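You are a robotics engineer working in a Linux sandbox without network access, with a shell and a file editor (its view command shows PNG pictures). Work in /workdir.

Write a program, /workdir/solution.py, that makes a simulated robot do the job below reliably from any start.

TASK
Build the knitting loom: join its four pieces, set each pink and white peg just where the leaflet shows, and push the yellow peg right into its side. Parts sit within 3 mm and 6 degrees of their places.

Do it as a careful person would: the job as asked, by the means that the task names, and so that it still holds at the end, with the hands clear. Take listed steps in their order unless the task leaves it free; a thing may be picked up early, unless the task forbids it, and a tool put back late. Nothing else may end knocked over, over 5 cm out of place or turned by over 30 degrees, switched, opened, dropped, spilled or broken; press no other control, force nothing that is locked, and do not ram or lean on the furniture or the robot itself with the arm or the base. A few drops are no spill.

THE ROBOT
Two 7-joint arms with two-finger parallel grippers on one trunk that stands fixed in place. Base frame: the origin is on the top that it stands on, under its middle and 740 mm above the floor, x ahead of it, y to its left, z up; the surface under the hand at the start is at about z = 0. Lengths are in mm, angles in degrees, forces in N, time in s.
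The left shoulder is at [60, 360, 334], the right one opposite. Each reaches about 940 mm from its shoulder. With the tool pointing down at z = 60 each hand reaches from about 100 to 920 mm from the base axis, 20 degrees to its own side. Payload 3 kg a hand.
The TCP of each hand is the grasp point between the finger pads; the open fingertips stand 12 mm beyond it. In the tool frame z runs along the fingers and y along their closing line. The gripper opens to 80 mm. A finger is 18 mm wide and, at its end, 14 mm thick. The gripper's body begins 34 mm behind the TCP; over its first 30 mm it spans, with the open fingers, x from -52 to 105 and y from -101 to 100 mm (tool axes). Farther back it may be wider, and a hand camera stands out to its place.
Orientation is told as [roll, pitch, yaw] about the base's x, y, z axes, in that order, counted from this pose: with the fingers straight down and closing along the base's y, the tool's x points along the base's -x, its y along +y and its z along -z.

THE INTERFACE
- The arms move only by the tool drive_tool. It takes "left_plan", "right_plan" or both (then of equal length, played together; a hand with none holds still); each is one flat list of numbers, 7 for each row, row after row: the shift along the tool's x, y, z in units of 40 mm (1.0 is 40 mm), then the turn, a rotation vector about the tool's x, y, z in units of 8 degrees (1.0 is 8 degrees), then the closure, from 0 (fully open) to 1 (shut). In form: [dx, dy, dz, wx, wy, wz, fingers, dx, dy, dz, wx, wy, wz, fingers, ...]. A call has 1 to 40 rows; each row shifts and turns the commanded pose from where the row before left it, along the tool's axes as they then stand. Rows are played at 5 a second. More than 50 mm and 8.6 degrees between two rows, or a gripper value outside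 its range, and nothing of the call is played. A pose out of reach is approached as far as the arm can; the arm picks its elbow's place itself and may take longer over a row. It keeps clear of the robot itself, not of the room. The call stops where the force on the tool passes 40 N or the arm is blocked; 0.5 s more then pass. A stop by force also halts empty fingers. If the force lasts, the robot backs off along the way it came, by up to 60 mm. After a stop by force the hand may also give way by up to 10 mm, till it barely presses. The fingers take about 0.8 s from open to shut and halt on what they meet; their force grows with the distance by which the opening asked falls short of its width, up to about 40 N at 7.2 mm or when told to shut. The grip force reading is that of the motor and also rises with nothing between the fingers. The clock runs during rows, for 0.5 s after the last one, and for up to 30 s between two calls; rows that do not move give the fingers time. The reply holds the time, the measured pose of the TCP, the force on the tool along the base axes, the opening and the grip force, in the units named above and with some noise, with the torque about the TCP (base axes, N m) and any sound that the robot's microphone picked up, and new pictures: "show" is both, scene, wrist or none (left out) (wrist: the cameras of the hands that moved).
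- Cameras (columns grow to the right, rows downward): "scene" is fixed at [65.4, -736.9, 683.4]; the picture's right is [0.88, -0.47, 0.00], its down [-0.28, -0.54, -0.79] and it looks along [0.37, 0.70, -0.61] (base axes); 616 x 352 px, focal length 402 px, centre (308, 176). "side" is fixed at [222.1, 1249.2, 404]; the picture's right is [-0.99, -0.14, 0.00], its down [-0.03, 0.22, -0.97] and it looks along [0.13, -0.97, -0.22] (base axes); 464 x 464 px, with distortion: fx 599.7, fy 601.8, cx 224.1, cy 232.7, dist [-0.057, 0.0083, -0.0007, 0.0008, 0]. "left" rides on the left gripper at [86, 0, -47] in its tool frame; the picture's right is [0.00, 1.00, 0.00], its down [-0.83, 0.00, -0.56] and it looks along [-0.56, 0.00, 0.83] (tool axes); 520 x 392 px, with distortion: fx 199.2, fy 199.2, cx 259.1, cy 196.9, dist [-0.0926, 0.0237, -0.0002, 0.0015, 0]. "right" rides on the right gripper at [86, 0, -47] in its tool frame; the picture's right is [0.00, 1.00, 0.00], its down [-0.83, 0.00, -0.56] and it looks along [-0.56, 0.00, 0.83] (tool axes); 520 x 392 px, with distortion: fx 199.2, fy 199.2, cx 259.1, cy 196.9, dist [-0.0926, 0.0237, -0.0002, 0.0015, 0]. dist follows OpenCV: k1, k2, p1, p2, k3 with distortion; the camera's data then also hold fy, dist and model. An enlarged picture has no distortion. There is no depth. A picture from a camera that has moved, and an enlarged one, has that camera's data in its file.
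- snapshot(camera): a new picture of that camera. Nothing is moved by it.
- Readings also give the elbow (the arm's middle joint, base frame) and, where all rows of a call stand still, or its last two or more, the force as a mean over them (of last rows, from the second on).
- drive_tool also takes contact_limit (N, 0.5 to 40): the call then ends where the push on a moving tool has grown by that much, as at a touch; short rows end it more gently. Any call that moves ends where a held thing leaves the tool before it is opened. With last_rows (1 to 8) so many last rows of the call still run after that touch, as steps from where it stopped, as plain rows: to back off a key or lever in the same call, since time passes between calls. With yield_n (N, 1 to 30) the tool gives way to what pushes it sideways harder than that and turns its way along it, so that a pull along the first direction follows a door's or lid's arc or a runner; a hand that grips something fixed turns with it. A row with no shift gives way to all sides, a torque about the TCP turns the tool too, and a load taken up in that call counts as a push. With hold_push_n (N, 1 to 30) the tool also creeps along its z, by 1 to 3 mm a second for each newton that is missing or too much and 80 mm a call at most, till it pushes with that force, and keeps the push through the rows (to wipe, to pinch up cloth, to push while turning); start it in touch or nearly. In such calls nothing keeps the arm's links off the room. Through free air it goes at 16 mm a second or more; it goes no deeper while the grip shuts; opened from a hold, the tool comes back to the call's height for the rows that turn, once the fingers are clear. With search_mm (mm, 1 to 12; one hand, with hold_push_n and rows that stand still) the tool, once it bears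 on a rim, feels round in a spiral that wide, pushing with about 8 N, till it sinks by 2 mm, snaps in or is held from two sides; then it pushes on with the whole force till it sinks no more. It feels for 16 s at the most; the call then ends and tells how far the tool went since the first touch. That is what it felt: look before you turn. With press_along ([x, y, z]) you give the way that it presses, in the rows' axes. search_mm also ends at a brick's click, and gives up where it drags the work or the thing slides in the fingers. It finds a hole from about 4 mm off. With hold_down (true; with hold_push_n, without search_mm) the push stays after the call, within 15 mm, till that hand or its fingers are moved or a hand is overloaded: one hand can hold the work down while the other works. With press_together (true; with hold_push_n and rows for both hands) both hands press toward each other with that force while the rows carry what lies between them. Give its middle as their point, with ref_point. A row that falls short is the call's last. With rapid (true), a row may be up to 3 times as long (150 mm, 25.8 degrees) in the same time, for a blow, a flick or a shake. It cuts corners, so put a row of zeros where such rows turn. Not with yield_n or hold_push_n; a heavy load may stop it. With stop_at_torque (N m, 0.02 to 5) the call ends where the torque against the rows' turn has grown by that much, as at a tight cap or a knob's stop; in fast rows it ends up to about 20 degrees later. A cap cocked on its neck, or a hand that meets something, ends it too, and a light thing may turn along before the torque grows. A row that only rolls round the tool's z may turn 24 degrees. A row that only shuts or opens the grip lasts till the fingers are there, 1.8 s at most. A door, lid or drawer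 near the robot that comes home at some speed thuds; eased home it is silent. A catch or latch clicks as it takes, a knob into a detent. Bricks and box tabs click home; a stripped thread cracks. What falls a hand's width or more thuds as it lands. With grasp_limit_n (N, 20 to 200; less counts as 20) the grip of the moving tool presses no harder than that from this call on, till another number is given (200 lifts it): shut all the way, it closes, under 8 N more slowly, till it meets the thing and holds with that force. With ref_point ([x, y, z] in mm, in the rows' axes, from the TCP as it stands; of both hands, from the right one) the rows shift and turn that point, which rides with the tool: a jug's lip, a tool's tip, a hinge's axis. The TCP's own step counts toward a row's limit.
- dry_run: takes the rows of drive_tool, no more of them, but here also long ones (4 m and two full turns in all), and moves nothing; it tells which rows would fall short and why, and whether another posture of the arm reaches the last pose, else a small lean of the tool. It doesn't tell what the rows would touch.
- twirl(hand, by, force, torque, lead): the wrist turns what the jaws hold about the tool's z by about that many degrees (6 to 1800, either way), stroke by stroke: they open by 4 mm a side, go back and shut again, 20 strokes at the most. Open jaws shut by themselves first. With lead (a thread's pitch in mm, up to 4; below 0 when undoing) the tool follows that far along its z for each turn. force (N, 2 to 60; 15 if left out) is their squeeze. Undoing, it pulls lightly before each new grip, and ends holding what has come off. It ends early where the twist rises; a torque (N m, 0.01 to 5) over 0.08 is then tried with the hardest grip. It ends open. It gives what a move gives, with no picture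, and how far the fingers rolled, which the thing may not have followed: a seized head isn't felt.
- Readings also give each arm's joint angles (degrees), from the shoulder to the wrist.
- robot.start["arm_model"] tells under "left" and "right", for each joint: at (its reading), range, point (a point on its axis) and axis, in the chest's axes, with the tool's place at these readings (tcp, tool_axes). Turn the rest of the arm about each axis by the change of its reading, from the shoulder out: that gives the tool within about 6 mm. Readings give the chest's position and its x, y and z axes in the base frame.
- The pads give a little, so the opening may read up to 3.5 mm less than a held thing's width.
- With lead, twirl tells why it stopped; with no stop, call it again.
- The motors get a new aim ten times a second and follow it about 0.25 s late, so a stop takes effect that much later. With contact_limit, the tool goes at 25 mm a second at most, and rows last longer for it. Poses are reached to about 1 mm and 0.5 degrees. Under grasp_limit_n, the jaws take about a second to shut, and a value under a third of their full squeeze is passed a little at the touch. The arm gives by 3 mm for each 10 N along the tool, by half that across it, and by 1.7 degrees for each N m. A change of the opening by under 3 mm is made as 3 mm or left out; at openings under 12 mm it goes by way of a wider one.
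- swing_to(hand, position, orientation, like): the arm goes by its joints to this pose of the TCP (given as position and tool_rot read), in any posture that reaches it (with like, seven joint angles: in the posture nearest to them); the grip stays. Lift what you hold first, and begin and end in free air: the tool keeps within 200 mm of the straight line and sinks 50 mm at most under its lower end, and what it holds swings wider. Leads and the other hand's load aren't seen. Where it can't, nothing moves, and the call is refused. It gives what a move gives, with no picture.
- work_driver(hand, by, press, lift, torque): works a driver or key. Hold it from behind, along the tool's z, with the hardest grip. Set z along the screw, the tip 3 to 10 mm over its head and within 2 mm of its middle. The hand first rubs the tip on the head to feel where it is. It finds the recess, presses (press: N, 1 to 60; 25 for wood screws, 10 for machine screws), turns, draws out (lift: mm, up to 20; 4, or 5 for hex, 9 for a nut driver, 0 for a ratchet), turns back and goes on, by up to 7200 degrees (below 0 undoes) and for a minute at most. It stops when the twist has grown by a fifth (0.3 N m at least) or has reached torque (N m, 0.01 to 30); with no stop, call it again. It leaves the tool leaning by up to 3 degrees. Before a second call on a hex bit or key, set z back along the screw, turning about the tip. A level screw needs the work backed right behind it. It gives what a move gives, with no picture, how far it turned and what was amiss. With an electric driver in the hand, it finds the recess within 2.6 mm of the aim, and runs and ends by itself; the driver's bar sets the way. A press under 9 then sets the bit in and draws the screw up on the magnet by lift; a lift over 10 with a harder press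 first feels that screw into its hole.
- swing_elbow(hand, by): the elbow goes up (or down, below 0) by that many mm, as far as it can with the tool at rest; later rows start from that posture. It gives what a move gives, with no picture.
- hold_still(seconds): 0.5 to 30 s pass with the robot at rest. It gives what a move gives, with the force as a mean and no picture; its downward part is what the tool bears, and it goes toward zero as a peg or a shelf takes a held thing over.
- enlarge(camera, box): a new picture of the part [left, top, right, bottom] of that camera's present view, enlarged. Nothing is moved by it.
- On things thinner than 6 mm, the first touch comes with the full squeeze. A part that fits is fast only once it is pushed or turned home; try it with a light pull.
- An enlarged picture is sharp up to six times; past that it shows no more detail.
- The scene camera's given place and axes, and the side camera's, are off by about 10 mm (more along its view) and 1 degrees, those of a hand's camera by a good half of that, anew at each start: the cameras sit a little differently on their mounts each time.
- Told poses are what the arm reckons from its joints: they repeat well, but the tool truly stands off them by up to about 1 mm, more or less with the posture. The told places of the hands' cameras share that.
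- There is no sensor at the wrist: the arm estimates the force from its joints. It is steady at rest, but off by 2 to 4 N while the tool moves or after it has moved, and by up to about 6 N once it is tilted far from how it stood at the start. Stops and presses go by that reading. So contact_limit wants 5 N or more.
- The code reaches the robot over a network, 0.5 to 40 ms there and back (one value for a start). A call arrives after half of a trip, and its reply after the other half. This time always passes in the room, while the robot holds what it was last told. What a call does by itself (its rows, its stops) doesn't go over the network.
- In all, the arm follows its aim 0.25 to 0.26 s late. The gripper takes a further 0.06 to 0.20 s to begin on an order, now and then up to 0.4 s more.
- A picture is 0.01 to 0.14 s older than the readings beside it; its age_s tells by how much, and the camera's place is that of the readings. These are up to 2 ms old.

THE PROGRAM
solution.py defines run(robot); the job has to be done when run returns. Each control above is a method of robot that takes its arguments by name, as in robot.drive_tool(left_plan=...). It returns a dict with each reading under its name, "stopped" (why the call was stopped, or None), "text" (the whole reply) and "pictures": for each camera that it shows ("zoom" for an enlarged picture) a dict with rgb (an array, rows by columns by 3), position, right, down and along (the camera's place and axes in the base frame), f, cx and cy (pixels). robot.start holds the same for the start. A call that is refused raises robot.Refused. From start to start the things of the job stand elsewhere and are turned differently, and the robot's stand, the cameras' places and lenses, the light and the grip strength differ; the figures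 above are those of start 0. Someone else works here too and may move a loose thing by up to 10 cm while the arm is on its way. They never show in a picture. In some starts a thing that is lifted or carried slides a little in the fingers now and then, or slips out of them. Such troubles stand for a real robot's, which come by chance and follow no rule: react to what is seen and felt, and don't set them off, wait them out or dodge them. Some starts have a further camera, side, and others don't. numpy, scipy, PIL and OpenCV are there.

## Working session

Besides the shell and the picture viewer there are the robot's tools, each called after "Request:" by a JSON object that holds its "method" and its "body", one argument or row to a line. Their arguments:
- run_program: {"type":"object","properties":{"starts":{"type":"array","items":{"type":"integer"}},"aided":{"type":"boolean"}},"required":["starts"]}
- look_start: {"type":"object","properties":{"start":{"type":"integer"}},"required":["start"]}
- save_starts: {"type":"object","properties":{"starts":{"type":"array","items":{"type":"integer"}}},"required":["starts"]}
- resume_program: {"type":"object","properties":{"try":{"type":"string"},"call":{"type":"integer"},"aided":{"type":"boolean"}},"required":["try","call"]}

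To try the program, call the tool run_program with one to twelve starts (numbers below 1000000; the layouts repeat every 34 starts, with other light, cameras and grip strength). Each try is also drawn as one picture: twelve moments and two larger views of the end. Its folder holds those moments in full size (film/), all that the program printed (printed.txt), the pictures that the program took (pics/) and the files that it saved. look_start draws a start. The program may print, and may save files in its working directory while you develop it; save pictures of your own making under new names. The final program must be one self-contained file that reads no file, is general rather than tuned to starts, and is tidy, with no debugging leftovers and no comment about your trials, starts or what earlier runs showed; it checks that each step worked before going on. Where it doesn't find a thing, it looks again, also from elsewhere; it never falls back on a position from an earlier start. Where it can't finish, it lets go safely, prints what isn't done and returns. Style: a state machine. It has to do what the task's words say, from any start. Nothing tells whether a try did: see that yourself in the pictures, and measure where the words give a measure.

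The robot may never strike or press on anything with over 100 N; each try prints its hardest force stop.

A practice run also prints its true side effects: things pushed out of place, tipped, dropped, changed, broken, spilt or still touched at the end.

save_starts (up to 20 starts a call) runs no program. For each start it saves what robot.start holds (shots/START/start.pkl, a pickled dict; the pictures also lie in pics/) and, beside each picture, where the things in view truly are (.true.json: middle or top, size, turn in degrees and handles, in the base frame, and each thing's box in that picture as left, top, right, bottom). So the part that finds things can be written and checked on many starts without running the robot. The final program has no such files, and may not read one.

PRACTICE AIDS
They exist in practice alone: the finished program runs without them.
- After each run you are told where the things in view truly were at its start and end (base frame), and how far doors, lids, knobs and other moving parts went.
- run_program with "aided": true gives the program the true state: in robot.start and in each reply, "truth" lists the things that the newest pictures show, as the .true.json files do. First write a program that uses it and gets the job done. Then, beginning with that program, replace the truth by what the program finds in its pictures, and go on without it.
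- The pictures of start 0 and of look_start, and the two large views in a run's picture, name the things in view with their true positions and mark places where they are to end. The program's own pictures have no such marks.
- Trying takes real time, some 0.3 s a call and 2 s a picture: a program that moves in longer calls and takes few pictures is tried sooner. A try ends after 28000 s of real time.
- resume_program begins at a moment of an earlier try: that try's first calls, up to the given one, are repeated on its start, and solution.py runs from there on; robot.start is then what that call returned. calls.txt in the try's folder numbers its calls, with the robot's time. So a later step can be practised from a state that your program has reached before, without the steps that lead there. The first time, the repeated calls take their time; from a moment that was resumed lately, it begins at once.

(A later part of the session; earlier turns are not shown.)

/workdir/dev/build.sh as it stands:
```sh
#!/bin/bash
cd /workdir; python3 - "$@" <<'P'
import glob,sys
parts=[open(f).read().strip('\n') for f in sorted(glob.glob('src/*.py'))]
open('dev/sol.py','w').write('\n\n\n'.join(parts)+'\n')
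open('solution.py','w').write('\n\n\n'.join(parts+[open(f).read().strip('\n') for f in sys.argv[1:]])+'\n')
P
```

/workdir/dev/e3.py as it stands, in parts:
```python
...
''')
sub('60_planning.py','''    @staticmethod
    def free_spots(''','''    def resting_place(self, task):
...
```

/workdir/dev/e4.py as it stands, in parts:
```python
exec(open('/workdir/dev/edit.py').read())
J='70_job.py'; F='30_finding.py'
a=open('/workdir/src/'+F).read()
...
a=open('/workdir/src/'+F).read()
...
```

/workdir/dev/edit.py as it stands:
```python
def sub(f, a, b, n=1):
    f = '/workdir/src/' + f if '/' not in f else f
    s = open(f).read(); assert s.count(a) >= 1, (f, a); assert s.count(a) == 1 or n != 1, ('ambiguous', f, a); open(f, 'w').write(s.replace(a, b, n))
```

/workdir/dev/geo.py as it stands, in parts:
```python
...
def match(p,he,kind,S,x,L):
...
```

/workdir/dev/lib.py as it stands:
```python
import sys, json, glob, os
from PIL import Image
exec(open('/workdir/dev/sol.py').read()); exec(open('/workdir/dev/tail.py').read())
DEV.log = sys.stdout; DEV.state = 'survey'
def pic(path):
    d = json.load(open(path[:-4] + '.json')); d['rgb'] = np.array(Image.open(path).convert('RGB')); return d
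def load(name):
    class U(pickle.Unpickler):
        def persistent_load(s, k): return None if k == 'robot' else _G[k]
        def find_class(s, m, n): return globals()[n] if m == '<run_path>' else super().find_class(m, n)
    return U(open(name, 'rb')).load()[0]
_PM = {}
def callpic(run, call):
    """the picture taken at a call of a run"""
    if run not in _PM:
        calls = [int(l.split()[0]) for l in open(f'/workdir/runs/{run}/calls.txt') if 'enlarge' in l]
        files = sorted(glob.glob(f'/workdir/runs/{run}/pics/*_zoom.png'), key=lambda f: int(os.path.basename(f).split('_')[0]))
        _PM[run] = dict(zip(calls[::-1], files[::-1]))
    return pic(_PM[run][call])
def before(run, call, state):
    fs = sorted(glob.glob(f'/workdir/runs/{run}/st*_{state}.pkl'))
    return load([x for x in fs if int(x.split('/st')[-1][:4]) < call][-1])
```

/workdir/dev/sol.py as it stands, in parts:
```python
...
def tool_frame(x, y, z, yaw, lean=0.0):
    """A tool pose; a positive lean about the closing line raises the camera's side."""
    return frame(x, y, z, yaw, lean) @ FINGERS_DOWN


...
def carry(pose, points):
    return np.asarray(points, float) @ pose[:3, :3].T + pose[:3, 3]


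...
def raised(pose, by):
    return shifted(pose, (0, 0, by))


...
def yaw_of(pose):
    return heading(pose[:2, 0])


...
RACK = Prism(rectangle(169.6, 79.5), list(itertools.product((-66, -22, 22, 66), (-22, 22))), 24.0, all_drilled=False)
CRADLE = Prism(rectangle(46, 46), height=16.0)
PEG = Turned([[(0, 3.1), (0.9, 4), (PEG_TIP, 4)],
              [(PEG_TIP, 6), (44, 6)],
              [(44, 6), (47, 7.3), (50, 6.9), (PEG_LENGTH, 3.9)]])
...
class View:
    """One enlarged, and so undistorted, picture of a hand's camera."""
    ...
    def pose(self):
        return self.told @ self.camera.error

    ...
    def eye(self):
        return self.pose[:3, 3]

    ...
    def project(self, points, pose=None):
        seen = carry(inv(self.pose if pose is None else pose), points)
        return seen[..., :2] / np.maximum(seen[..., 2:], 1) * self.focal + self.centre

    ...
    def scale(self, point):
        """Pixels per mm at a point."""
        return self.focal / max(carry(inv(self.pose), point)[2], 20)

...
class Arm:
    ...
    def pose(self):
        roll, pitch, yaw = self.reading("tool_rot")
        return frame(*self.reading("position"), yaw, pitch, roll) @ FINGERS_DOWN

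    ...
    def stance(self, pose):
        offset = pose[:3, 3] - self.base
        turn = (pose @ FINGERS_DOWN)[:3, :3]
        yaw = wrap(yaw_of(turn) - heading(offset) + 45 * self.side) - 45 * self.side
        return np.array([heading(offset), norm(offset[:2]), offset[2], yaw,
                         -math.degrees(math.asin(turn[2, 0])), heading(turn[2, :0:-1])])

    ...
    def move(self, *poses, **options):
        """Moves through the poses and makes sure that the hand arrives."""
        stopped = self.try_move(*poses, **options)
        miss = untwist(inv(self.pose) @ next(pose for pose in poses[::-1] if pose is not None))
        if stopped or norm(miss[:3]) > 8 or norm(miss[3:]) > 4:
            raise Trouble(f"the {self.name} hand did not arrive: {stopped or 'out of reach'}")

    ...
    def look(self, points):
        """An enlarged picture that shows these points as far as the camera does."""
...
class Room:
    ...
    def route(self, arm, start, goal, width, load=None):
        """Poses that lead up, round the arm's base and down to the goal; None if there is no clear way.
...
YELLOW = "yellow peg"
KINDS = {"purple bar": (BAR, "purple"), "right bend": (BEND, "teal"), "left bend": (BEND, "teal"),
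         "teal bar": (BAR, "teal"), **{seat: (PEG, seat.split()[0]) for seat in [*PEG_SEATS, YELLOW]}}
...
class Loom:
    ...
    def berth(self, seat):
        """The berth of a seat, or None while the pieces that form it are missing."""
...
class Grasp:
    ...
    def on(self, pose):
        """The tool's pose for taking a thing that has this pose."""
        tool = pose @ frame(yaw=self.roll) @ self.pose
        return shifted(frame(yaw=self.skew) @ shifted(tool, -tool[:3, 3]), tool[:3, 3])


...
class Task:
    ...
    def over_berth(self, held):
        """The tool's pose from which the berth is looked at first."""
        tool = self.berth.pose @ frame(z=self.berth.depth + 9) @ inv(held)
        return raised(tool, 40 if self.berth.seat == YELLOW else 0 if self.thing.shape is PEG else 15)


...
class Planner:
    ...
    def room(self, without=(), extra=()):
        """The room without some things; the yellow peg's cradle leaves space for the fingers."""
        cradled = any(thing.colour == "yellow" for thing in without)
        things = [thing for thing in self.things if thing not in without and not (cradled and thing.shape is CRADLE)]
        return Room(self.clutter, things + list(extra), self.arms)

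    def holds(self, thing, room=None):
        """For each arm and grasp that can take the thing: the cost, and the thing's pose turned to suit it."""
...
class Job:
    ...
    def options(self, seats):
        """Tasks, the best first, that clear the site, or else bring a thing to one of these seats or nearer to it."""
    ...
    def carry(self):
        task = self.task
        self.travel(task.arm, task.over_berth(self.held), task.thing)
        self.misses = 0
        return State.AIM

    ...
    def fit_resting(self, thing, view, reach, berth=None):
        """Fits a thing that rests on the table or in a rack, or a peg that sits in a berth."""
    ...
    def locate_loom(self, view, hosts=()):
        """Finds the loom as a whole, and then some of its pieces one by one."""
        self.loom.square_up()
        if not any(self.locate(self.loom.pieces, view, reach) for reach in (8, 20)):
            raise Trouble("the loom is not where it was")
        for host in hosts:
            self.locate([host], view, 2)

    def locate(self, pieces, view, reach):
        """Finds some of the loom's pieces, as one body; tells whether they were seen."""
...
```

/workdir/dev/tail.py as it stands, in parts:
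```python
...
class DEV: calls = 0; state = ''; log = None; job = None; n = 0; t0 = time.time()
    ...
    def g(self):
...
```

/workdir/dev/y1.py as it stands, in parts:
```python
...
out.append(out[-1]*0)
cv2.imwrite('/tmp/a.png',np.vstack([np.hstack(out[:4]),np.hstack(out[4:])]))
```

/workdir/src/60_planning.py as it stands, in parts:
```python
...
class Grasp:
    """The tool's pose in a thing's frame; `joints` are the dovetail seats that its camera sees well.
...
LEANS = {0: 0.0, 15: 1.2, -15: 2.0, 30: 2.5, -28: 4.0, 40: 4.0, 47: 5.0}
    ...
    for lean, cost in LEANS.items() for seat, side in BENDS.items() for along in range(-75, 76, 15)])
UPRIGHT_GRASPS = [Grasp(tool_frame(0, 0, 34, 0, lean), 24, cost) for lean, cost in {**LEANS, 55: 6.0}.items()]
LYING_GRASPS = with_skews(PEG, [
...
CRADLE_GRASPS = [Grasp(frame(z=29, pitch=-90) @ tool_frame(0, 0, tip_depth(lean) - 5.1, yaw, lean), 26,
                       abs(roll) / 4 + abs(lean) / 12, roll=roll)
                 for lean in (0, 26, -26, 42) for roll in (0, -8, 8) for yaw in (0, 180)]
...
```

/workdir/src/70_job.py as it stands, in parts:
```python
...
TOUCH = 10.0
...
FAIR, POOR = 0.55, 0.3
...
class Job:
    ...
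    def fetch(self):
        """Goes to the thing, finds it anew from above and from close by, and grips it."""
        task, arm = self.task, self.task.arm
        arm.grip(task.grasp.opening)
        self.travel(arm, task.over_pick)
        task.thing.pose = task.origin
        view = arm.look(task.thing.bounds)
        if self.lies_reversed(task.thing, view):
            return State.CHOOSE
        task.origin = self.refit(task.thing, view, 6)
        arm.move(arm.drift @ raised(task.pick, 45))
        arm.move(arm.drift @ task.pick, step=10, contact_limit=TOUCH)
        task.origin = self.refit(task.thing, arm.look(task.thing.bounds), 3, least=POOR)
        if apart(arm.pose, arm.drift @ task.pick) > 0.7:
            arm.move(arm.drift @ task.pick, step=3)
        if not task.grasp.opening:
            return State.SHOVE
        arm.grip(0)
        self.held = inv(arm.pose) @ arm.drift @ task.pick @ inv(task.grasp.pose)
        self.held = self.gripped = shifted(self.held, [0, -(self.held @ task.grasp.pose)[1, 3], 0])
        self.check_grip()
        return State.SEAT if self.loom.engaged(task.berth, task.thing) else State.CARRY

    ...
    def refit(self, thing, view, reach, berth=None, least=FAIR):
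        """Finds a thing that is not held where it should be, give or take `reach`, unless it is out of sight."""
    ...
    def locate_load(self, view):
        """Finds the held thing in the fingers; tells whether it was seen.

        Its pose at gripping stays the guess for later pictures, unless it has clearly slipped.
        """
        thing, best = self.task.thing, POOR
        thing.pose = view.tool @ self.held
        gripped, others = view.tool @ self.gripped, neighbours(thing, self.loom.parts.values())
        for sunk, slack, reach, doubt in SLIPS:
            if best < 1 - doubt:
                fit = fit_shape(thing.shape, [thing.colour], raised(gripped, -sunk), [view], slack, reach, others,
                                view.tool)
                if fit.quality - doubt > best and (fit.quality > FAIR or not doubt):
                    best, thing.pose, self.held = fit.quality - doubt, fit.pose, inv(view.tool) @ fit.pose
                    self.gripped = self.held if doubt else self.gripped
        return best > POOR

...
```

```bash
cd /workdir && grep -n 'dry\|CHOOSE call [4-7][0-9][0-9]\|task' runs/048_start107/log.txt | tail -22 | cut -c1-260; cat > /tmp/t.py <<'E'
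exec(open('/workdir/dev/lib.py').read())
j=load('/workdir/runs/048_start107/st0606_choose.pkl')
pl=j.planner
loose=[t for t in j.things if t.shape is PEG and t not in j.loom.parts.values()]
for t in loose:
    h=pl.holds(t); print(t.name,t.place,len(h),[(a.name,round(c,1),a.stance(g.on(p)).round()) for (a,g),(c,p) in h.items()])
for t in j.things:
    if t.shape in (RACK,CRADLE): print(t.name,t.pose[:3,3],yaw_of(t.pose))
print([s for s in KINDS if s not in j.loom.parts])
ops=list(j.options(['white peg 6'])); print(len(ops))
for t in ops[:10]:
    arm, held = t.arm, inv(t.grasp.pose)
    there = pl.room().route(arm, arm.pose, t.over_pick, t.grasp.opening)
    onward = pl.room([t.thing]).route(arm, t.pick, t.over_berth(held), t.grasp.opening, (t.thing.shape, held))
    print(t.cost,t.berth.seat,arm.stance(t.pick).round(),bool(there),bool(onward))
E
python3 /tmp/t.py
```

```text
509:  task pink peg [324. 173.  11.] -> pink peg 7 [ 549. -448.    7.] right cost 0.61 pick [ 64. 596.  45.  36.   1.   1.] put [-10. 497.  41.  25.   0.  -0.]
560:  task pink peg [146. 243.  -0.] -> pink peg 5 [ 588. -567.    9.] right cost 3.46 pick [ 82. 609.  34.  52. -15.  -0.] put [-21. 567.  43.   6. -15.  -0.]
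630:  task white peg [ 376. -463.   11.] -> white peg 7 [ 515. -469.    8.] right cost 0.69 pick [-18. 332.  45.  62.   0.   0.] put [-13. 467.  42.  43.   0.  -0.]
677:CHOOSE call 412 clock 579.0 real 923
678:  task white peg [ 374. -419.   10.] -> white peg 3 [ 530. -659.    9.] right cost 2.32 pick [-11. 320.  44.  32.   0.   0.] put [-32. 558.  43.  47.   0.  -0.]
731:CHOOSE call 436 clock 602.6 real 954
732:  task white peg [ 332. -464.   10.] -> white peg 1 [ 491. -542.    8.] right cost 2.78 pick [-21. 292.  44. -10.  15.   0.] put [-23. 468.  42.  83.  15.   0.]
780:CHOOSE call 461 clock 626.0 real 980
781:  task white peg [ 330. -420.   10.] -> white peg 2 [ 475. -617.    9.] right cost 2.73 pick [-13. 277.  44.  11.  15.   0.] put [-32. 488.  43. -28.  15.  -0.]
821:CHOOSE call 482 clock 647.2 real 1000
822:    dry left hand would fall short: row 17 (row 17: the arm would meet the other arm; short by 21.0 mm and 0.0 degrees; another posture of the arm reaches the last pose)
823:    dry left hand would fall short: row 17 (row 17: the arm would meet the other arm; short by 22.0 mm and 0.0 degrees; another posture of the arm reaches the last pose)
824:    dry left hand would fall short: row 17 (row 17: the arm would meet the other arm; short by 22.0 mm and 0.0 degrees; another posture of the arm reaches the last pose)
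825:  task white peg [ 216. -367.    0.] -> spot [ 330. -630.    0.] right cost 5.97 pick [ -2. 156.  34.  10.  47.  -0.] put [-45. 382.  34.  45.  47.   0.]
839:CHOOSE call 505 clock 677.7 real 1024
840:  task white peg [ 330. -630.    1.] -> white peg 4 [ 579. -603.    8.] right cost 0.36 pick [-45. 382.  35.  30.   0.   0.] put [-25. 573.  42.  55.   0.  -0.]
901:CHOOSE call 530 clock 700.1 real 1050
906:CHOOSE call 581 clock 736.0 real 1113
907:  task white peg [ 445. -431.    1.] -> white peg 5 [ 599. -531.    8.] right cost 7.45 pick [-11. 391.  35.  14. -15.   0.] put [-18. 565.  42.  63. -15.   0.]
972:CHOOSE call 606 clock 784.2 real 1169
977:CHOOSE call 657 clock 816.9 real 1251
982:CHOOSE call 706 clock 872.3 real 1319
white peg [ 281.04 -490.24   26.71] 0 []
yellow peg [ 467.34 -304.27   16.23] 31 [('right', np.float64(1.2), array([  8., 408.,  23., 180.,   1.,  -0.])), ('left', np.float64(4.8), array([ -59.,  778.,   23., -114.,    1.,   -0.])), ('right', np.float64(0.1), array([  8., 408.,  23.,  -0.,  -1.,   0.])), ('left', np.float64(4.8), array([-59., 778.,  23.,  66.,  -1.,   0.])), ('right', np.float64(3.2), array([  8., 408.,  23., 180.,   1.,  -8.])), ('right', np.float64(2.1), array([  8., 408.,  23.,   0.,  -1.,   8.])), ('right', np.float64(3.2), array([  8., 408.,  23., 180.,   1.,   8.])), ('left', np.float64(5.3), array([ -59.,  777.,   23., -114.,    1.,    8.])), ('right', np.float64(2.1), array([  8., 408.,  23.,  -0.,  -1.,  -8.])), ('left', np.float64(5.4), array([-59., 777.,  23.,  66.,  -1.,  -8.])), ('right', np.float64(3.3), array([  8., 408.,  26., 180.,  27.,  -0.])), ('left', np.float64(2.4), array([ -59.,  778.,   26., -114.,   27.,   -0.])), ('right', np.float64(5.0), array([  8., 408.,  26., 176.,  26.,  -9.])), ('left', np.float64(6.2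), array([ -59.,  779.,   26., -117.,   26.,   -9.])), ('right', np.float64(5.6), array([  8., 408.,  26., 184.,  26.,   9.])), ('left', np.float64(4.4), array([ -59.,  777.,   26., -110.,   26.,    9.])), ('right', np.float64(2.2), array([  8., 408.,  26.,  -0., -27.,   0.])), ('left', np.float64(2.4), array([-59., 778.,  26.,  66., -27.,   0.])), ('right', np.float64(4.3), array([  8., 408.,  26.,  -4., -26.,   9.])), ('left', np.float64(6.2), array([-59., 779.,  26.,  63., -26.,   9.])), ('right', np.float64(4.2), array([  8., 408.,  26.,   4., -26.,  -9.])), ('left', np.float64(4.4), array([-59., 777.,  26.,  70., -26.,  -9.])), ('right', np.float64(4.7), array([  8., 408.,  26., 180.,  43.,  -0.])), ('left', np.float64(4.0), array([ -59.,  778.,   26., -114.,   43.,   -0.])), ('right', np.float64(7.1), array([  8., 408.,  26., 173.,  42., -11.])), ('left', np.float64(8.2), array([ -59.,  779.,   26., -121.,   42.,  -11.])), ('right', np.float64(7.2), array([  8., 408.,  26., 187.,  42.,  11.])), ('left', np.float64(5.7), array([ -59.,  777.,   26., -106.,   42.,   11.])), ('right', np.float64(6.1), array([  8., 411.,  23., -90.,   0.,   3.])), ('left', np.float64(8.9), array([-58., 779.,  23., -24.,   0.,   3.])), ('right', np.float64(5.1), array([  8., 411.,  23.,  90.,  -0.,  -3.]))]
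wood bar [ 351.84 -441.31    0.  ] 2.881108469607019
wood bar [348.4  190.47   0.  ] 172.31675058709567
wood bar [ 464.62 -304.64    0.  ] -172.2529116880942
['white peg 6', 'yellow peg']
0
```

View /workdir/runs/048_start107/film/11_872s.png

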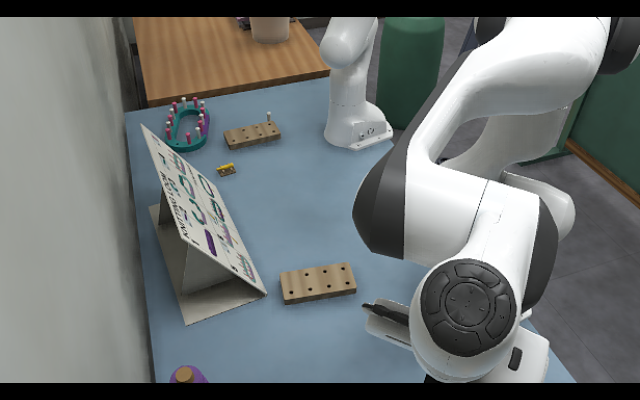

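```bash
cd /workdir && sed -n 1,242p src/10_shapes.py
```

```text
# ---------------------------------------------------------------- the parts

HEIGHT = 22.0
BEVEL = 0.6
PEG_LENGTH = 52.5
PEG_TIP = 14.0


@dataclass
class Contour:
    """Points on the edges that a camera sees, in the shape's own frame."""
    points: np.ndarray
    tangents: np.ndarray
    outward: np.ndarray
    kinds: np.ndarray

    SKYLINE, CREASE, HOLE = range(3)

    def select(self, keep):
        return Contour(self.points[keep], self.tangents[keep], self.outward[keep], self.kinds[keep])


class Prism:
    """A flat part: an anticlockwise outline drawn up from z = 0, with chamfered holes."""
    CELL = 0.25
    REACH = 91

    def __init__(self, outline, holes=(), height=HEIGHT, all_drilled=True):
        self.outline = np.array(outline, float)
        self.holes = np.array(holes if all_drilled else (), float).reshape(-1, 2)
        self.peg_seats = [frame(x, y, height - PEG_TIP) for x, y in holes]
        self.height = height
        self.box = (*zip(self.outline.min(0), self.outline.max(0)), (0, height))
        self.middle = np.mean(self.box, 1)
        self.bounds = np.vstack([np.c_[self.outline, np.full(len(self.outline), z)] for z in (0, height)])
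        self.rim, self.along = self._walk_round()
        self.mask = np.zeros((int(2 * self.REACH / self.CELL),) * 2, np.uint8)
        cv2.fillPoly(self.mask, [np.int32(np.round((self.outline + self.REACH) / self.CELL))], 1)
        self.mask = cv2.erode(self.mask, np.ones((3, 3)))
        grid = np.mgrid[-self.REACH:self.REACH:7, -self.REACH:self.REACH:7].reshape(2, -1).T
        self.face = grid[self.covers(grid)].astype(float)
        plan = np.vstack([self.face, self.rim[::2]])
        self.balls = np.vstack([np.c_[plan, np.full(len(plan), height), np.zeros(len(plan))],
                                np.c_[self.rim[::2], np.tile([height / 2, 0], (len(self.rim[::2]), 1))]])

    def _walk_round(self):
        points, tangents = [], []
        for a, b in zip(self.outline, np.roll(self.outline, -1, 0)):
            length = norm(b - a)
            steps = [length / 2] if length < 4 else np.linspace(1.2, length - 1.2, round(length / 2.2))
            points += [a + (b - a) * s / length for s in steps]
            tangents += [(b - a) / length] * len(steps)
        return np.array(points), np.array(tangents)

    def covers(self, points):
        cells = np.clip(np.round((points[..., :2] + self.REACH) / self.CELL).astype(int), 0, len(self.mask) - 1)
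        return self.mask[cells[..., 1], cells[..., 0]] > 0

    def hides(self, points, eye):
        """Which points lie behind this part as seen from the eye."""
        sight = eye - points
        to_top = np.clip((self.height - points[:, 2:]) / np.maximum(sight[:, 2:], 1e-6), 0, 1)
        share = to_top * [0.03, 0.08, 0.16, 0.3, 0.45, 0.6, 0.8, 1]
        crossings = points[:, None] + share[..., None] * sight[:, None]
        return (self.covers(crossings) & (share > 0.004)).any(1)

    def contour(self, eye):
        count = len(self.rim)
        tangents = np.c_[self.along, np.zeros(count)]
        outward = np.cross(tangents, [0, 0, 1])
        top, foot = (np.c_[self.rim, np.full(count, z)] for z in (self.height, BEVEL))
        facing = ((eye - top) * outward).sum(1) / np.linalg.norm(eye - top, axis=1)
        wall = facing > 0.06
        top[wall, 2] -= BEVEL / 3
        sharp = wall | (facing < 0.005)
        seen = wall & ~self.hides(foot, eye)
        points = [top[sharp], foot[seen]]
        directions = [tangents[sharp], tangents[seen]]
        kinds = [np.where(wall[sharp], Contour.CREASE, Contour.SKYLINE), np.full(seen.sum(), Contour.SKYLINE)]
        for hole in self.holes:
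            bore = bore_contour(np.r_[hole, self.height], eye)
            points.append(bore.points)
            directions.append(bore.tangents)
            kinds.append(bore.kinds)
        directions = np.vstack(directions)
        return Contour(np.vstack(points), directions, np.cross(directions, [0, 0, 1]), np.concatenate(kinds))


def bore_contour(mouth, eye, count=20):
    """The lower edge of the chamfer of an upright hole, as far as the rim leaves it in sight."""
    turn = np.arange(count) * 2 * np.pi / count
    radial = np.c_[np.cos(turn), np.sin(turn), np.zeros(count)]
    points = mouth + 4.1 * radial - [0, 0, 1]
    sight = eye - points
    seen = (sight * radial).sum(1) < 1.05 * sight[:, 2]
    return Contour(points, np.cross(radial, [0, 0, 1]), -radial, np.full(count, Contour.HOLE)).select(seen)


class Turned:
    """A round part along z, tip at the origin, made of convex sections given as (z, radius) lists."""

    def __init__(self, sections):
        turn = np.arange(48) * 2 * np.pi / 48
        self.sections = [np.vstack([np.c_[r * np.cos(turn), r * np.sin(turn), np.full(48, z)] for z, r in section])
                         for section in sections]
        self.profile = np.array([ring for section in sections for ring in section], float)
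        widest, length = self.profile[:, 1].max(), self.profile[:, 0].max()
        self.box = ((-widest, widest), (-widest, widest), (0, length))
        self.middle = np.mean(self.box, 1)
        self.bounds = np.vstack(self.sections)[::4]
        self.balls = np.array([[0, 0, z, r] for z, r in
                               [(4, 4.5), (9, 4.5), (16, 6.3), (23, 6.3), (30, 6.3), (37, 6.3), (length - 6.5, 7.8)]])

    def radius(self, z):
        return np.interp(z, self.profile[:, 0] + np.arange(len(self.profile)) * 1e-6, self.profile[:, 1], 0, 0)

    def hides(self, points, eye):
        sight = eye - points
        share = np.clip(-(points[:, :2] * sight[:, :2]).sum(1) / ((sight[:, :2] ** 2).sum(1) + 1e-9), 0, 1)
        length = np.linalg.norm(sight, axis=1, keepdims=True)
        near = points[:, None] + (share[:, None] + np.linspace(-12, 12, 9) / length)[..., None] * sight[:, None]
        radius = self.radius(near[..., 2])
        return ((radius > 0) & (np.hypot(near[..., 0], near[..., 1]) < radius + 0.6)).any(1) & (share > 0)

    def contour(self, eye):
        ahead = (self.middle - eye) / norm(self.middle - eye)
        across = np.cross(ahead, [0.01, 0.007, 1])
        across /= norm(across)
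        axes = np.c_[across, np.cross(ahead, across)]

        def flatten(points):
            return np.float32(1000 * ((points - eye) @ axes) / ((points - eye) @ ahead)[:, None])

        hulls = [section[cv2.convexHull(flatten(section), returnPoints=False)[:, 0]] for section in self.sections]
        outlines = [flatten(hull) for hull in hulls]
        points, tangents, outward = [], [], []
        for index, hull in enumerate(hulls):
            loop = np.vstack([hull, hull[:1]])
            run = np.r_[0, np.cumsum(np.linalg.norm(np.diff(loop, axis=0) @ axes, axis=1))]
            marks = np.arange(0.3, run[-1], 0.8)
            here = np.column_stack([np.interp(marks, run, loop[:, k]) for k in range(3)])
            along = np.diff(loop, axis=0)[np.searchsorted(run, marks, side="right") - 1]
            along /= np.linalg.norm(along, axis=1, keepdims=True)
            out = np.cross(along, ahead)
            out *= np.sign((out * (here - hull.mean(0))).sum(1))[:, None]
            free = np.all([outside(flatten(here), other) > 2 for k, other in enumerate(outlines) if k != index], axis=0)
            points.append(here[free])
            tangents.append(along[free])
            outward.append(out[free])
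        points = np.vstack(points)
        return Contour(points, np.vstack(tangents), np.vstack(outward), np.full(len(points), Contour.SKYLINE))


def outside(points, hull):
    """How far points lie outside a convex polygon that runs anticlockwise."""
    normals = (np.roll(hull, -1, 0) - hull)[:, ::-1] * [1, -1]
    normals = normals / (np.linalg.norm(normals, axis=1, keepdims=True) + 1e-9)
    return (points @ normals.T - (hull * normals).sum(1)).max(1)


def arc(radius, first, last, count, x=0.0):
    return [(x + radius * math.cos(a), radius * math.sin(a)) for a in np.radians(np.linspace(first, last, count))]


def bar_outline():
    end = [(56.9, -15), (56.9, -4.95), (66.9, -7.9), (66.9, 7.9), (56.9, 4.95), (56.9, 15)]
    return end + [(-x, -y) for x, y in end]


def bend_outline():
    def socket(y):
        return [(0.2, y + 5.35), (10.3, y + 8.4), (10.3, y - 8.4), (0.2, y - 5.35)]
    return arc(64.9, -89.82, 89.82, 61) + socket(50) + arc(35.1, 89.67, -89.67, 37) + socket(-50)


def rectangle(length, width):
    return [(length / 2, -width / 2), (length / 2, width / 2), (-length / 2, width / 2), (-length / 2, -width / 2)]


BAR = Prism(bar_outline(), [(-38, 0), (0, 0), (38, 0)])
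BEND = Prism(bend_outline(), arc(50, -67.5, 67.5, 4))
RACK = Prism(rectangle(169.6, 79.5), list(itertools.product((-66, -22, 22, 66), (-22, 22))), 24.0, all_drilled=False)
CRADLE = Prism(rectangle(46, 46), height=16.0)
PEG = Turned([[(0, 3.1), (0.9, 4), (PEG_TIP, 4)],
              [(PEG_TIP, 6), (44, 6)],
              [(44, 6), (47, 7.3), (50, 6.9), (PEG_LENGTH, 3.9)]])
SIDE_HOLE = frame(19, -15, 11, yaw=-90, pitch=90)


@dataclass(eq=False)
class Thing:
    shape: object
    colour: str
    pose: np.ndarray

    @property
    def place(self):
        return carry(self.pose, self.shape.middle)

    @property
    def bounds(self):
        return carry(self.pose, self.shape.bounds)

    @property
    def upright(self):
        return self.pose[2, 2] > 0.9

    @property
    def name(self):
        return f"{self.colour} {'peg' if self.shape is PEG else 'bend' if self.shape is BEND else 'bar'}"

    def balls(self):
        """Balls (x, y, z, radius) that stand for the thing in checks for clearance."""
        return np.c_[carry(self.pose, self.shape.balls[:, :3]), self.shape.balls[:, 3]]


def hidden(points, eye, things):
    """Which points lie behind one of the things."""
    behind = np.zeros(len(points), bool)
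    for thing in things:
        back = inv(thing.pose)
        behind[~behind] = thing.shape.hides(carry(back, points[~behind]), carry(back, eye))
    return behind


class Group:
    """Things taken as one rigid shape, whose frame is the base's."""

    def __init__(self, things):
        self.things = things
        self.balls = np.vstack([thing.balls() for thing in things])
        self.middle = self.balls[:, :3].mean(0)

    def contour(self, eye):
        parts = []
        for thing in self.things:
            own = thing.shape.contour(carry(inv(thing.pose), eye))
            others = [other for other in self.things if other is not thing]
            own = own.select(~hidden(carry(thing.pose, own.points), eye, others))
            turn = thing.pose[:3, :3].T
            parts.append((carry(thing.pose, own.points), own.tangents @ turn, own.outward @ turn, own.kinds))
        return Contour(*map(np.concatenate, zip(*parts)))
```

```bash
cd /workdir && python3 - <<'E'
import glob,re,collections,numpy as np
N=collections.defaultdict(list)
for f in glob.glob('runs/04[28]*/log.txt'):
    st='';seen=set()
    for l in open(f):
        if re.match('[A-Z_]+ call',l): st=l.split()[0]
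        m=re.match(r'\s+fit (\d+) ([PT]) (\w+) r 2 q (\S+) n (\d+)',l)
        if m and st in('AIM','ENTER','SEAT') and m[1] not in seen:
            seen.add(m[1]); N[st,m[2],m[3]].append(int(m[5]))
for k,v in sorted(N.items()): print(k,len(v),np.percentile(v,[0,2,10,50,100]))
E
cat > /tmp/e.py <<'E'
exec(open('dev/edit.py').read())
sub('60_planning.py','''UPRIGHT_GRASPS = [Grasp(tool_frame(0, 0, 34, 0, lean), 24, cost) for lean, cost in {**LEANS, 55: 6.0}.items()]''',
'''UPRIGHT_GRASPS = [Grasp(tool_frame(0, 0, height, 0, lean), 24, cost + more)
                  for height, more in ((34, 0), (41, 3)) for lean, cost in {**LEANS, 55: 6.0}.items()]''')
sub('60_planning.py','abs(roll) / 4 + abs(lean) / 12, roll=roll)','abs(roll) / 4 + abs(lean) / 12 + (yaw == 0), roll=roll)')
sub('70_job.py','''        arm.move(arm.drift @ task.pick, step=10, contact_limit=TOUCH)
        task.origin = self.refit(task.thing, arm.look(task.thing.bounds), 3, least=POOR)
''','''        for height in (11, 0) if task.grasp in CRADLE_GRASPS else (0,):
            arm.move(arm.drift @ raised(task.pick, height), step=10, contact_limit=TOUCH)
            task.origin = self.refit(task.thing, arm.look(task.thing.bounds), 3, least=POOR)
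''')
sub('70_job.py','''        Its pose at gripping stays the guess for later pictures, unless it has clearly slipped.
''','''        Its pose at gripping stays the guess for later pictures, unless it has clearly slipped.
        While the loom hides most of it, it is taken to sit in the fingers as it did before.
''')
sub('70_job.py','''                                view.tool)
                if fit.quality - doubt''','''                                view.tool)
                if fit.sought < 33 and not doubt:
                    return True
                if fit.quality - doubt''')
E
python3 /tmp/e.py; bash dev/build.sh dev/tail.py; echo "/workdir/runs/048_start107/st0606_choose.pkl" > dev/resume.txt; grep -n "GRASPS" dev/tail.py
```

```text
('AIM', 'P', 'purple') 17 [130.   131.28 155.   188.   215.  ]
('AIM', 'P', 'teal') 66 [127.  129.6 133.  156.  240. ]
('AIM', 'T', 'pink') 116 [50.  57.3 65.  75.  86. ]
('AIM', 'T', 'white') 128 [50.   55.54 64.   75.   89.  ]
('AIM', 'T', 'yellow') 19 [50.   50.36 51.8  57.   67.  ]
('ENTER', 'P', 'teal') 209 [ 63.    66.32  76.    88.   182.  ]
('ENTER', 'T', 'pink') 376 [36. 41. 45. 72. 87.]
('ENTER', 'T', 'white') 380 [40.  41.  46.9 73.  89. ]
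('ENTER', 'T', 'yellow') 73 [12.   12.44 13.   30.   69.  ]
('SEAT', 'P', 'teal') 138 [ 64.    82.88  96.1  114.   185.  ]
('SEAT', 'T', 'pink') 229 [35. 37. 41. 45. 59.]
('SEAT', 'T', 'white') 224 [38. 39. 41. 45. 58.]
('SEAT', 'T', 'yellow') 28 [12.  12.  12.7 28.  49. ]
7:for _n in ('BAR_GRASPS', 'BEND_GRASPS', 'UPRIGHT_GRASPS', 'LYING_GRASPS', 'CRADLE_GRASPS', 'ENDWAYS_GRASPS'):
```

Request:
{"method": "resume_program", "body": {
  "try": "048_start107",
  "call": 606
}}

```text
start 107: the program ran to its end; ended at 861 s after 65 calls; force stops 0; side effects: none; picture: runs/050_start107/film.png
truly, at the start (base frame, mm): knitting loom bar middle [205.0, -181.0, 11.0], turned -138.0 degrees; knitting loom bar middle [374.0, -77.0, 11.0], turned 8.0 degrees; knitting loom bend middle [293.0, 59.0, 11.0], turned 96.0 degrees; knitting loom bend middle [359.0, -193.0, 11.0], turned 66.0 degrees; loom peg middle [146.0, 243.0, 26.0], turned -16.0 degrees; loom peg middle [281.0, 180.0, 36.0], turned -98.0 degrees; loom peg middle [331.0, 217.0, 36.0], turned -98.0 degrees; loom peg middle [325.0, 174.0, 36.0], turned -98.0 degrees; loom peg middle [374.0, 211.0, 36.0], turned -98.0 degrees; loom peg middle [368.0, 167.0, 36.0], turned -98.0 degrees; loom peg middle [418.0, 205.0, 36.0], turned -98.0 degrees; loom peg middle [216.0, -366.0, 26.0], turned -121.0 degrees; loom peg middle [281.0, -490.0, 26.0], turned 9.0 degrees; loom peg middle [331.0, -420.0, 36.0], turned -88.0 degrees; loom peg middle [332.0, -464.0, 36.0], turned -88.0 degrees; loom peg middle [375.0, -419.0, 36.0], turned -88.0 degrees
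truly, at the end (base frame, mm): knitting loom bar middle [496.0, -543.0, 11.0], turned -104.0 degrees; knitting loom bar middle [592.0, -568.0, 11.0], turned 76.0 degrees; knitting loom bend middle [522.0, -643.0, 11.0], turned -105.0 degrees; knitting loom bend middle [566.0, -468.0, 11.0], turned 75.0 degrees; loom peg middle [592.0, -568.0, 34.0], turned -162.0 degrees; loom peg middle [487.0, -579.0, 34.0], turned 138.0 degrees; loom peg middle [607.0, -493.0, 34.0], turned 176.0 degrees; loom peg middle [551.0, -450.0, 34.0], turned 178.0 degrees; loom peg middle [501.0, -651.0, 34.0], turned 131.0 degrees; loom peg middle [505.0, -506.0, 34.0], turned 157.0 degrees; loom peg middle [570.0, -642.0, 34.0], turned 153.0 degrees; loom peg middle [583.0, -605.0, 34.0], turned -83.0 degrees; loom peg middle [588.0, -460.0, 34.0], turned -111.0 degrees; loom peg middle [481.0, -618.0, 34.0], turned -146.0 degrees; loom peg middle [496.0, -542.0, 34.0], turned 5.0 degrees; loom peg middle [537.0, -661.0, 34.0], turned -94.0 degrees
The loom is built.
tasks 21 setbacks 0 calls 671 clock 860.7 real 456
```

```bash
cd /workdir && grep -v ' fit .* G ' runs/050_start107/log.txt | cut -c1-170 | head -75
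```

```text
CHOOSE call 606 clock 784.3 real 387
  task white peg [ 281. -490.    0.] -> white peg 6 [ 583. -461.    8.] right cost 7.68 pick [-31. 257.  41. -59.  31.  -0.] put [-11. 533.  49. 161.  30.  -0.]
FETCH call 607 clock 784.3 real 389
      fit 610 T white r 6 q 0.98 n 57 [ 0.15  0.11 -0.05] [-0.7  -0.23  0.  ]
      fit 613 T white r 3 q 0.96 n 69 [0.08 0.21 0.29] [-0.04 -0.03  0.  ]
CARRY call 614 clock 795.2 real 394
AIM call 616 clock 805.7 real 400
      fit 617 T white r 2 q 0.96 n 53 [-0.35 -0.23  0.09] [ 0.81 -0.37  0.39]
ENTER call 617 clock 805.7 real 401
      fit 619 T white r 2 q 1.0 n 54 [-0.08 -0.26 -0.06] [ 0.84 -0.37  0.39]
    meas [ 0.33  0.56 17.32  0.05  0.02  0.07] F [ 0.5 -0.1  0.8] w 13.6
      fit 621 T white r 2 q 0.98 n 54 [-0.26 -0.3   0.07] [ 0.82 -0.31  0.53]
    meas [ 0.51  0.59 16.02 -0.04  0.1  -0.05] F [ 0.5 -0.2  0.5] w 13.6
      fit 623 T white r 2 q 1.0 n 55 [-0.03 -0.29 -0.08] [ 0.84 -0.35  0.44]
    meas [ 0.06 -0.61 16.78 -0.    0.04  0.06] F [ 0.4 -0.2 -0.6] w 13.6
      fit 625 T white r 2 q 0.98 n 55 [-0.04 -0.31 -0.09] [ 0.84 -0.34  0.44]
    meas [ 0.04 -0.21 16.52  0.   -0.09  0.02] F [ 0.5 -0.1 -0.4] w 13.6
      fit 627 T white r 2 q 1.0 n 39 [ 0.25 -0.31 -0.24] [ 0.76 -0.33  0.56]
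    meas [ 0.9  -0.16  5.71 -0.04  0.16  1.01] F [-0.3  0.6 -0.8] w 13.6
SEAT call 627 clock 811.7 real 409
      fit 628 T white r 2 q 0.98 n 41 [ 0.27 -0.33 -0.28] [ 0.75 -0.4   0.58]
    meas [ 0.94 -0.19  5.46  0.01  0.02  0.79] F [-0.3  0.6 -0.8] w 13.6
      fit 630 T white r 2 q 1.0 n 39 [ 0.12 -0.3  -0.27] [ 0.75 -0.49  0.52]
    meas [-0.14  0.07  1.87 -0.12 -0.16  0.66] F [-0.6  0.3  4.5] w 13.6
      fit 632 T white r 2 q 0.65 n 40 [ 0.31  0.02 -0.23] [-0.03 -0.08  0.07]
      fit 632 T white r 2 q 0.96 n 24 [-1.36 -0.02 -0.95] [0.69 1.09 0.4 ]
      fit 632 T white r 2 q 0.32 n 24 [-0.29 -0.29 -0.04] [ 0.4  -0.48  0.23]
      fit 632 T white r 2 q 0.73 n 41 [ 0.63 -0.39  1.04] [ 0.47 -1.22  0.42]
    meas [ 0.5   0.36 -1.24  0.25  1.33  0.71] F [-2.6  0.2 12.3] w 13.4
RELEASE call 632 clock 814.7 real 414
      fit 634 T white r 3 q 0.47 n 77 [ 2.55  0.4  -1.49] [-0.09 -0.82 -3.59]
      fit 634 T white r 3 q 0.43 n 77 [ 1.41  3.09 -2.01] [ 6.25 -3.68  0.16]
      fit 634 T white r 3 q 0.36 n 75 [ 1.28 -2.81 -1.64] [-7.12 -2.97 -2.5 ]
CHECK call 635 clock 818.1 real 417
      fit 636 T white r 6 q 1.0 n 62 [-0.26 -0.15  1.04] [0.21 0.23 0.  ]
  seated white peg 6 misfit 1.04 [-0.05 -0.37  1.04]
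CHOOSE call 636 clock 818.1 real 418
  task yellow peg [ 493. -301.   16.] -> yellow peg [ 486. -562.   11.] right cost 3.81 pick [  8. 408.  23.  -0.  -1.   0.] put [-26. 443.  18.  11.   0.  -0.]
FETCH call 637 clock 818.1 real 418
      fit 640 T yellow r 6 q 0.98 n 132 [-0.4  -0.3  -0.33] [-0.13  0.75 -0.02]
      fit 640 T yellow r 6 q 0.52 n 132 [-1.06 -0.37 -0.75] [-0.07  0.48  0.03]
      fit 640 T yellow r 6 q 0.98 n 132 [-0.4  -0.3  -0.33] [-0.13  0.75 -0.02]
      fit 643 T yellow r 3 q 1.0 n 112 [-0.73 -0.23  0.58] [-0.03  0.12  0.05]
      fit 645 T yellow r 3 q 1.0 n 107 [0.04 0.39 0.07] [0.02 0.01 0.03]
CARRY call 646 clock 829.7 real 425
AIM call 647 clock 833.3 real 427
      fit 648 T yellow r 2 q 1.0 n 64 [-0.06  0.   -0.16] [-0.02 -0.06 -0.1 ]
ENTER call 648 clock 833.3 real 428
      fit 650 T yellow r 2 q 1.0 n 62 [-0.22  0.03 -0.04] [ 0.02 -0.26 -0.07]
    meas [-0.48 -0.73 17.09  0.35  0.06  0.17] F [-1.3 -1.7 -0.5] w 11.0
      fit 652 T yellow r 2 q 1.0 n 62 [-0.35  0.03  0.04] [-0.03 -0.21 -0.09]
    meas [-0.94  0.41 18.02  0.18 -0.34  0.13] F [-1.5 -1.5 -0.6] w 11.0
      fit 654 T yellow r 2 q 1.0 n 62 [-0.27  0.05 -0.  ] [ 0.01 -0.17 -0.07]
    meas [ 0.48  0.14 15.57  0.09 -0.31  0.1 ] F [-0.8 -0.9 -1. ] w 11.0
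      fit 656 T yellow r 2 q 1.0 n 42 [-0.1  -0.02 -0.25] [-0.02 -0.41  0.06]
    meas [ 0.01 -0.52  7.69  0.4  -0.15 -0.23] F [-0.8 -1.2 -0.5] w 11.0
SEAT call 656 clock 839.9 real 437
      fit 657 T yellow r 2 q 1.0 n 42 [-0.13 -0.01 -0.17] [-0.01 -0.25  0.01]
    meas [ 0.28 -0.55  7.3   0.11 -0.46 -0.32] F [-0.8 -1.2 -0.5] w 11.0
      fit 659 T yellow r 2 q 1.0 n 42 [-0.22  0.03 -0.22] [ 0.04 -0.68 -0.08]
    meas [-0.32 -0.05  1.02  0.54  0.03 -0.21] F [-2.1 -0.4  2.6] w 11.0
RELEASE call 659 clock 842.3 real 444
      fit 661 T yellow r 3 q 0.59 n 93 [0.77 0.45 0.17] [ 0.16 -4.25 -1.31]
      fit 661 T yellow r 3 q 0.09 n 64 [-0.16 -0.27 -0.26] [ 0.09  0.67 -1.06]
      fit 661 T yellow r 3 q 0.06 n 66 [-0.08  0.07  0.45] [-0.06  1.95 -0.72]
CHECK call 662 clock 845.0 real 447
      fit 663 T yellow r 6 q 0.98 n 102 [-0.55 -0.24  2.16] [0.51 1.53 0.  ]
  seated yellow peg misfit 2.17 [-1.25 -0.01  2.17]
CHOOSE call 663 clock 845.0 real 448
INSPECT call 663 clock 845.0 real 448
      fit 666 P purple r 4 q 0.84 n 201 [-0.08 -0.24  0.38] [ 0.29 -0.05  0.45]
      fit 666 P teal r 4 q 0.78 n 189 [ 0.08 -0.21 -0.2 ] [-0.09 -0.13 -1.02]
      fit 666 P teal r 4 q 0.72 n 136 [-0.1  -0.16 -0.47] [-0.05 -0.03 -0.11]
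      fit 666 P teal r 4 q 0.73 n 210 [ 0.66  0.73 -0.29] [-0.13 -0.08  0.26]
      fit 666 T pink r 4 q 1.0 n 91 [-0.02  0.07  0.56] [ 0.12  0.64 -0.  ]
```

```bash
cd /workdir && cat > dev/y3.py <<'E'
"""crop around the yellow peg's shoulder in the inspect pictures, with the fitted depth"""
exec(open('/workdir/dev/lib.py').read())
out=[]
for run in sys.argv[1:]:
    f=sorted(glob.glob(f'/workdir/runs/{run}/st*_inspect.pkl'))
    if not f: continue
    j=load(f[-1]); c0=int(f[-1].split('/st')[-1][:4])
    fs=sorted(glob.glob(f'/workdir/runs/{run}/pics/*_zoom.png'), key=lambda f: int(os.path.basename(f).split('_')[0]))
    n=len([d for d in glob.glob(f'/workdir/runs/{run}/d*_inspect.jpg') if int(os.path.basename(d)[1:5])>c0])
    p=pic(fs[-n]); 
    arm=min(j.rig.arms,key=lambda a:0 if a.name==p.get('camera',p.get('of','')) else 1)
    best=None
    for arm in j.rig.arms:
        v=View(p,arm.camera,np.eye(4),26)
        import copy; k=load(f[-1])
        try: k.locate_loom(v)
        except Trouble: continue
        k.locate([k.loom.parts['purple bar']],v,2)
        fit=k.fit_resting(k.loom.parts[YELLOW],v,4,k.loom.berth(YELLOW))
        if best is None or fit.quality>best[0].quality: best=fit,k,v
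    fit,k,v=best; b=k.loom.berth(YELLOW).pose
    print(run,round(fit.quality,2),carry(inv(b),fit.pose[:3,3]),'eye',carry(inv(b),v.eye).round())
    u=v.project(carry(b,[0,0,20])); r=int(28*v.scale(b[:3,3]))
    im=cv2.getRectSubPix(np.ascontiguousarray(v.rgb[...,::-1]),(2*r,2*r),tuple(map(float,u))); im=cv2.resize(im,(300,300),interpolation=cv2.INTER_CUBIC)
    cv2.putText(im,run,(2,12),0,.45,(0,255,255)); out.append(im)
while len(out)%4: out.append(out[0]*0)
cv2.imwrite('/tmp/a.png',np.vstack([np.hstack(out[k:k+4]) for k in range(0,len(out),4)]))
E
python3 dev/y3.py 050_start107 048_start110 048_start114 048_start115 048_start117 048_start118 048_start119 048_start120
```

```text
050_start107 1.0 [ 0.01 -0.79  0.88] eye [-204.   81.   87.]
048_start110 1.0 [ 0.22 -0.18 -0.02] eye [-202.   76.   83.]
048_start114 1.0 [ 0.37 -0.01  0.71] eye [-196.   70.   87.]
048_start115 1.0 [-0.02 -0.05  0.36] eye [-199.   78.   83.]
048_start117 0.98 [ 0.19 -0.1   0.39] eye [-196.   80.   87.]
048_start118 1.0 [-0.12 -0.04  0.57] eye [-196.   76.   86.]
048_start119 1.0 [ 0.22 -0.13  0.42] eye [-190.   68.   82.]
048_start120 1.0 [-0.13 -0.74  0.8 ] eye [-196.   80.   79.]
```

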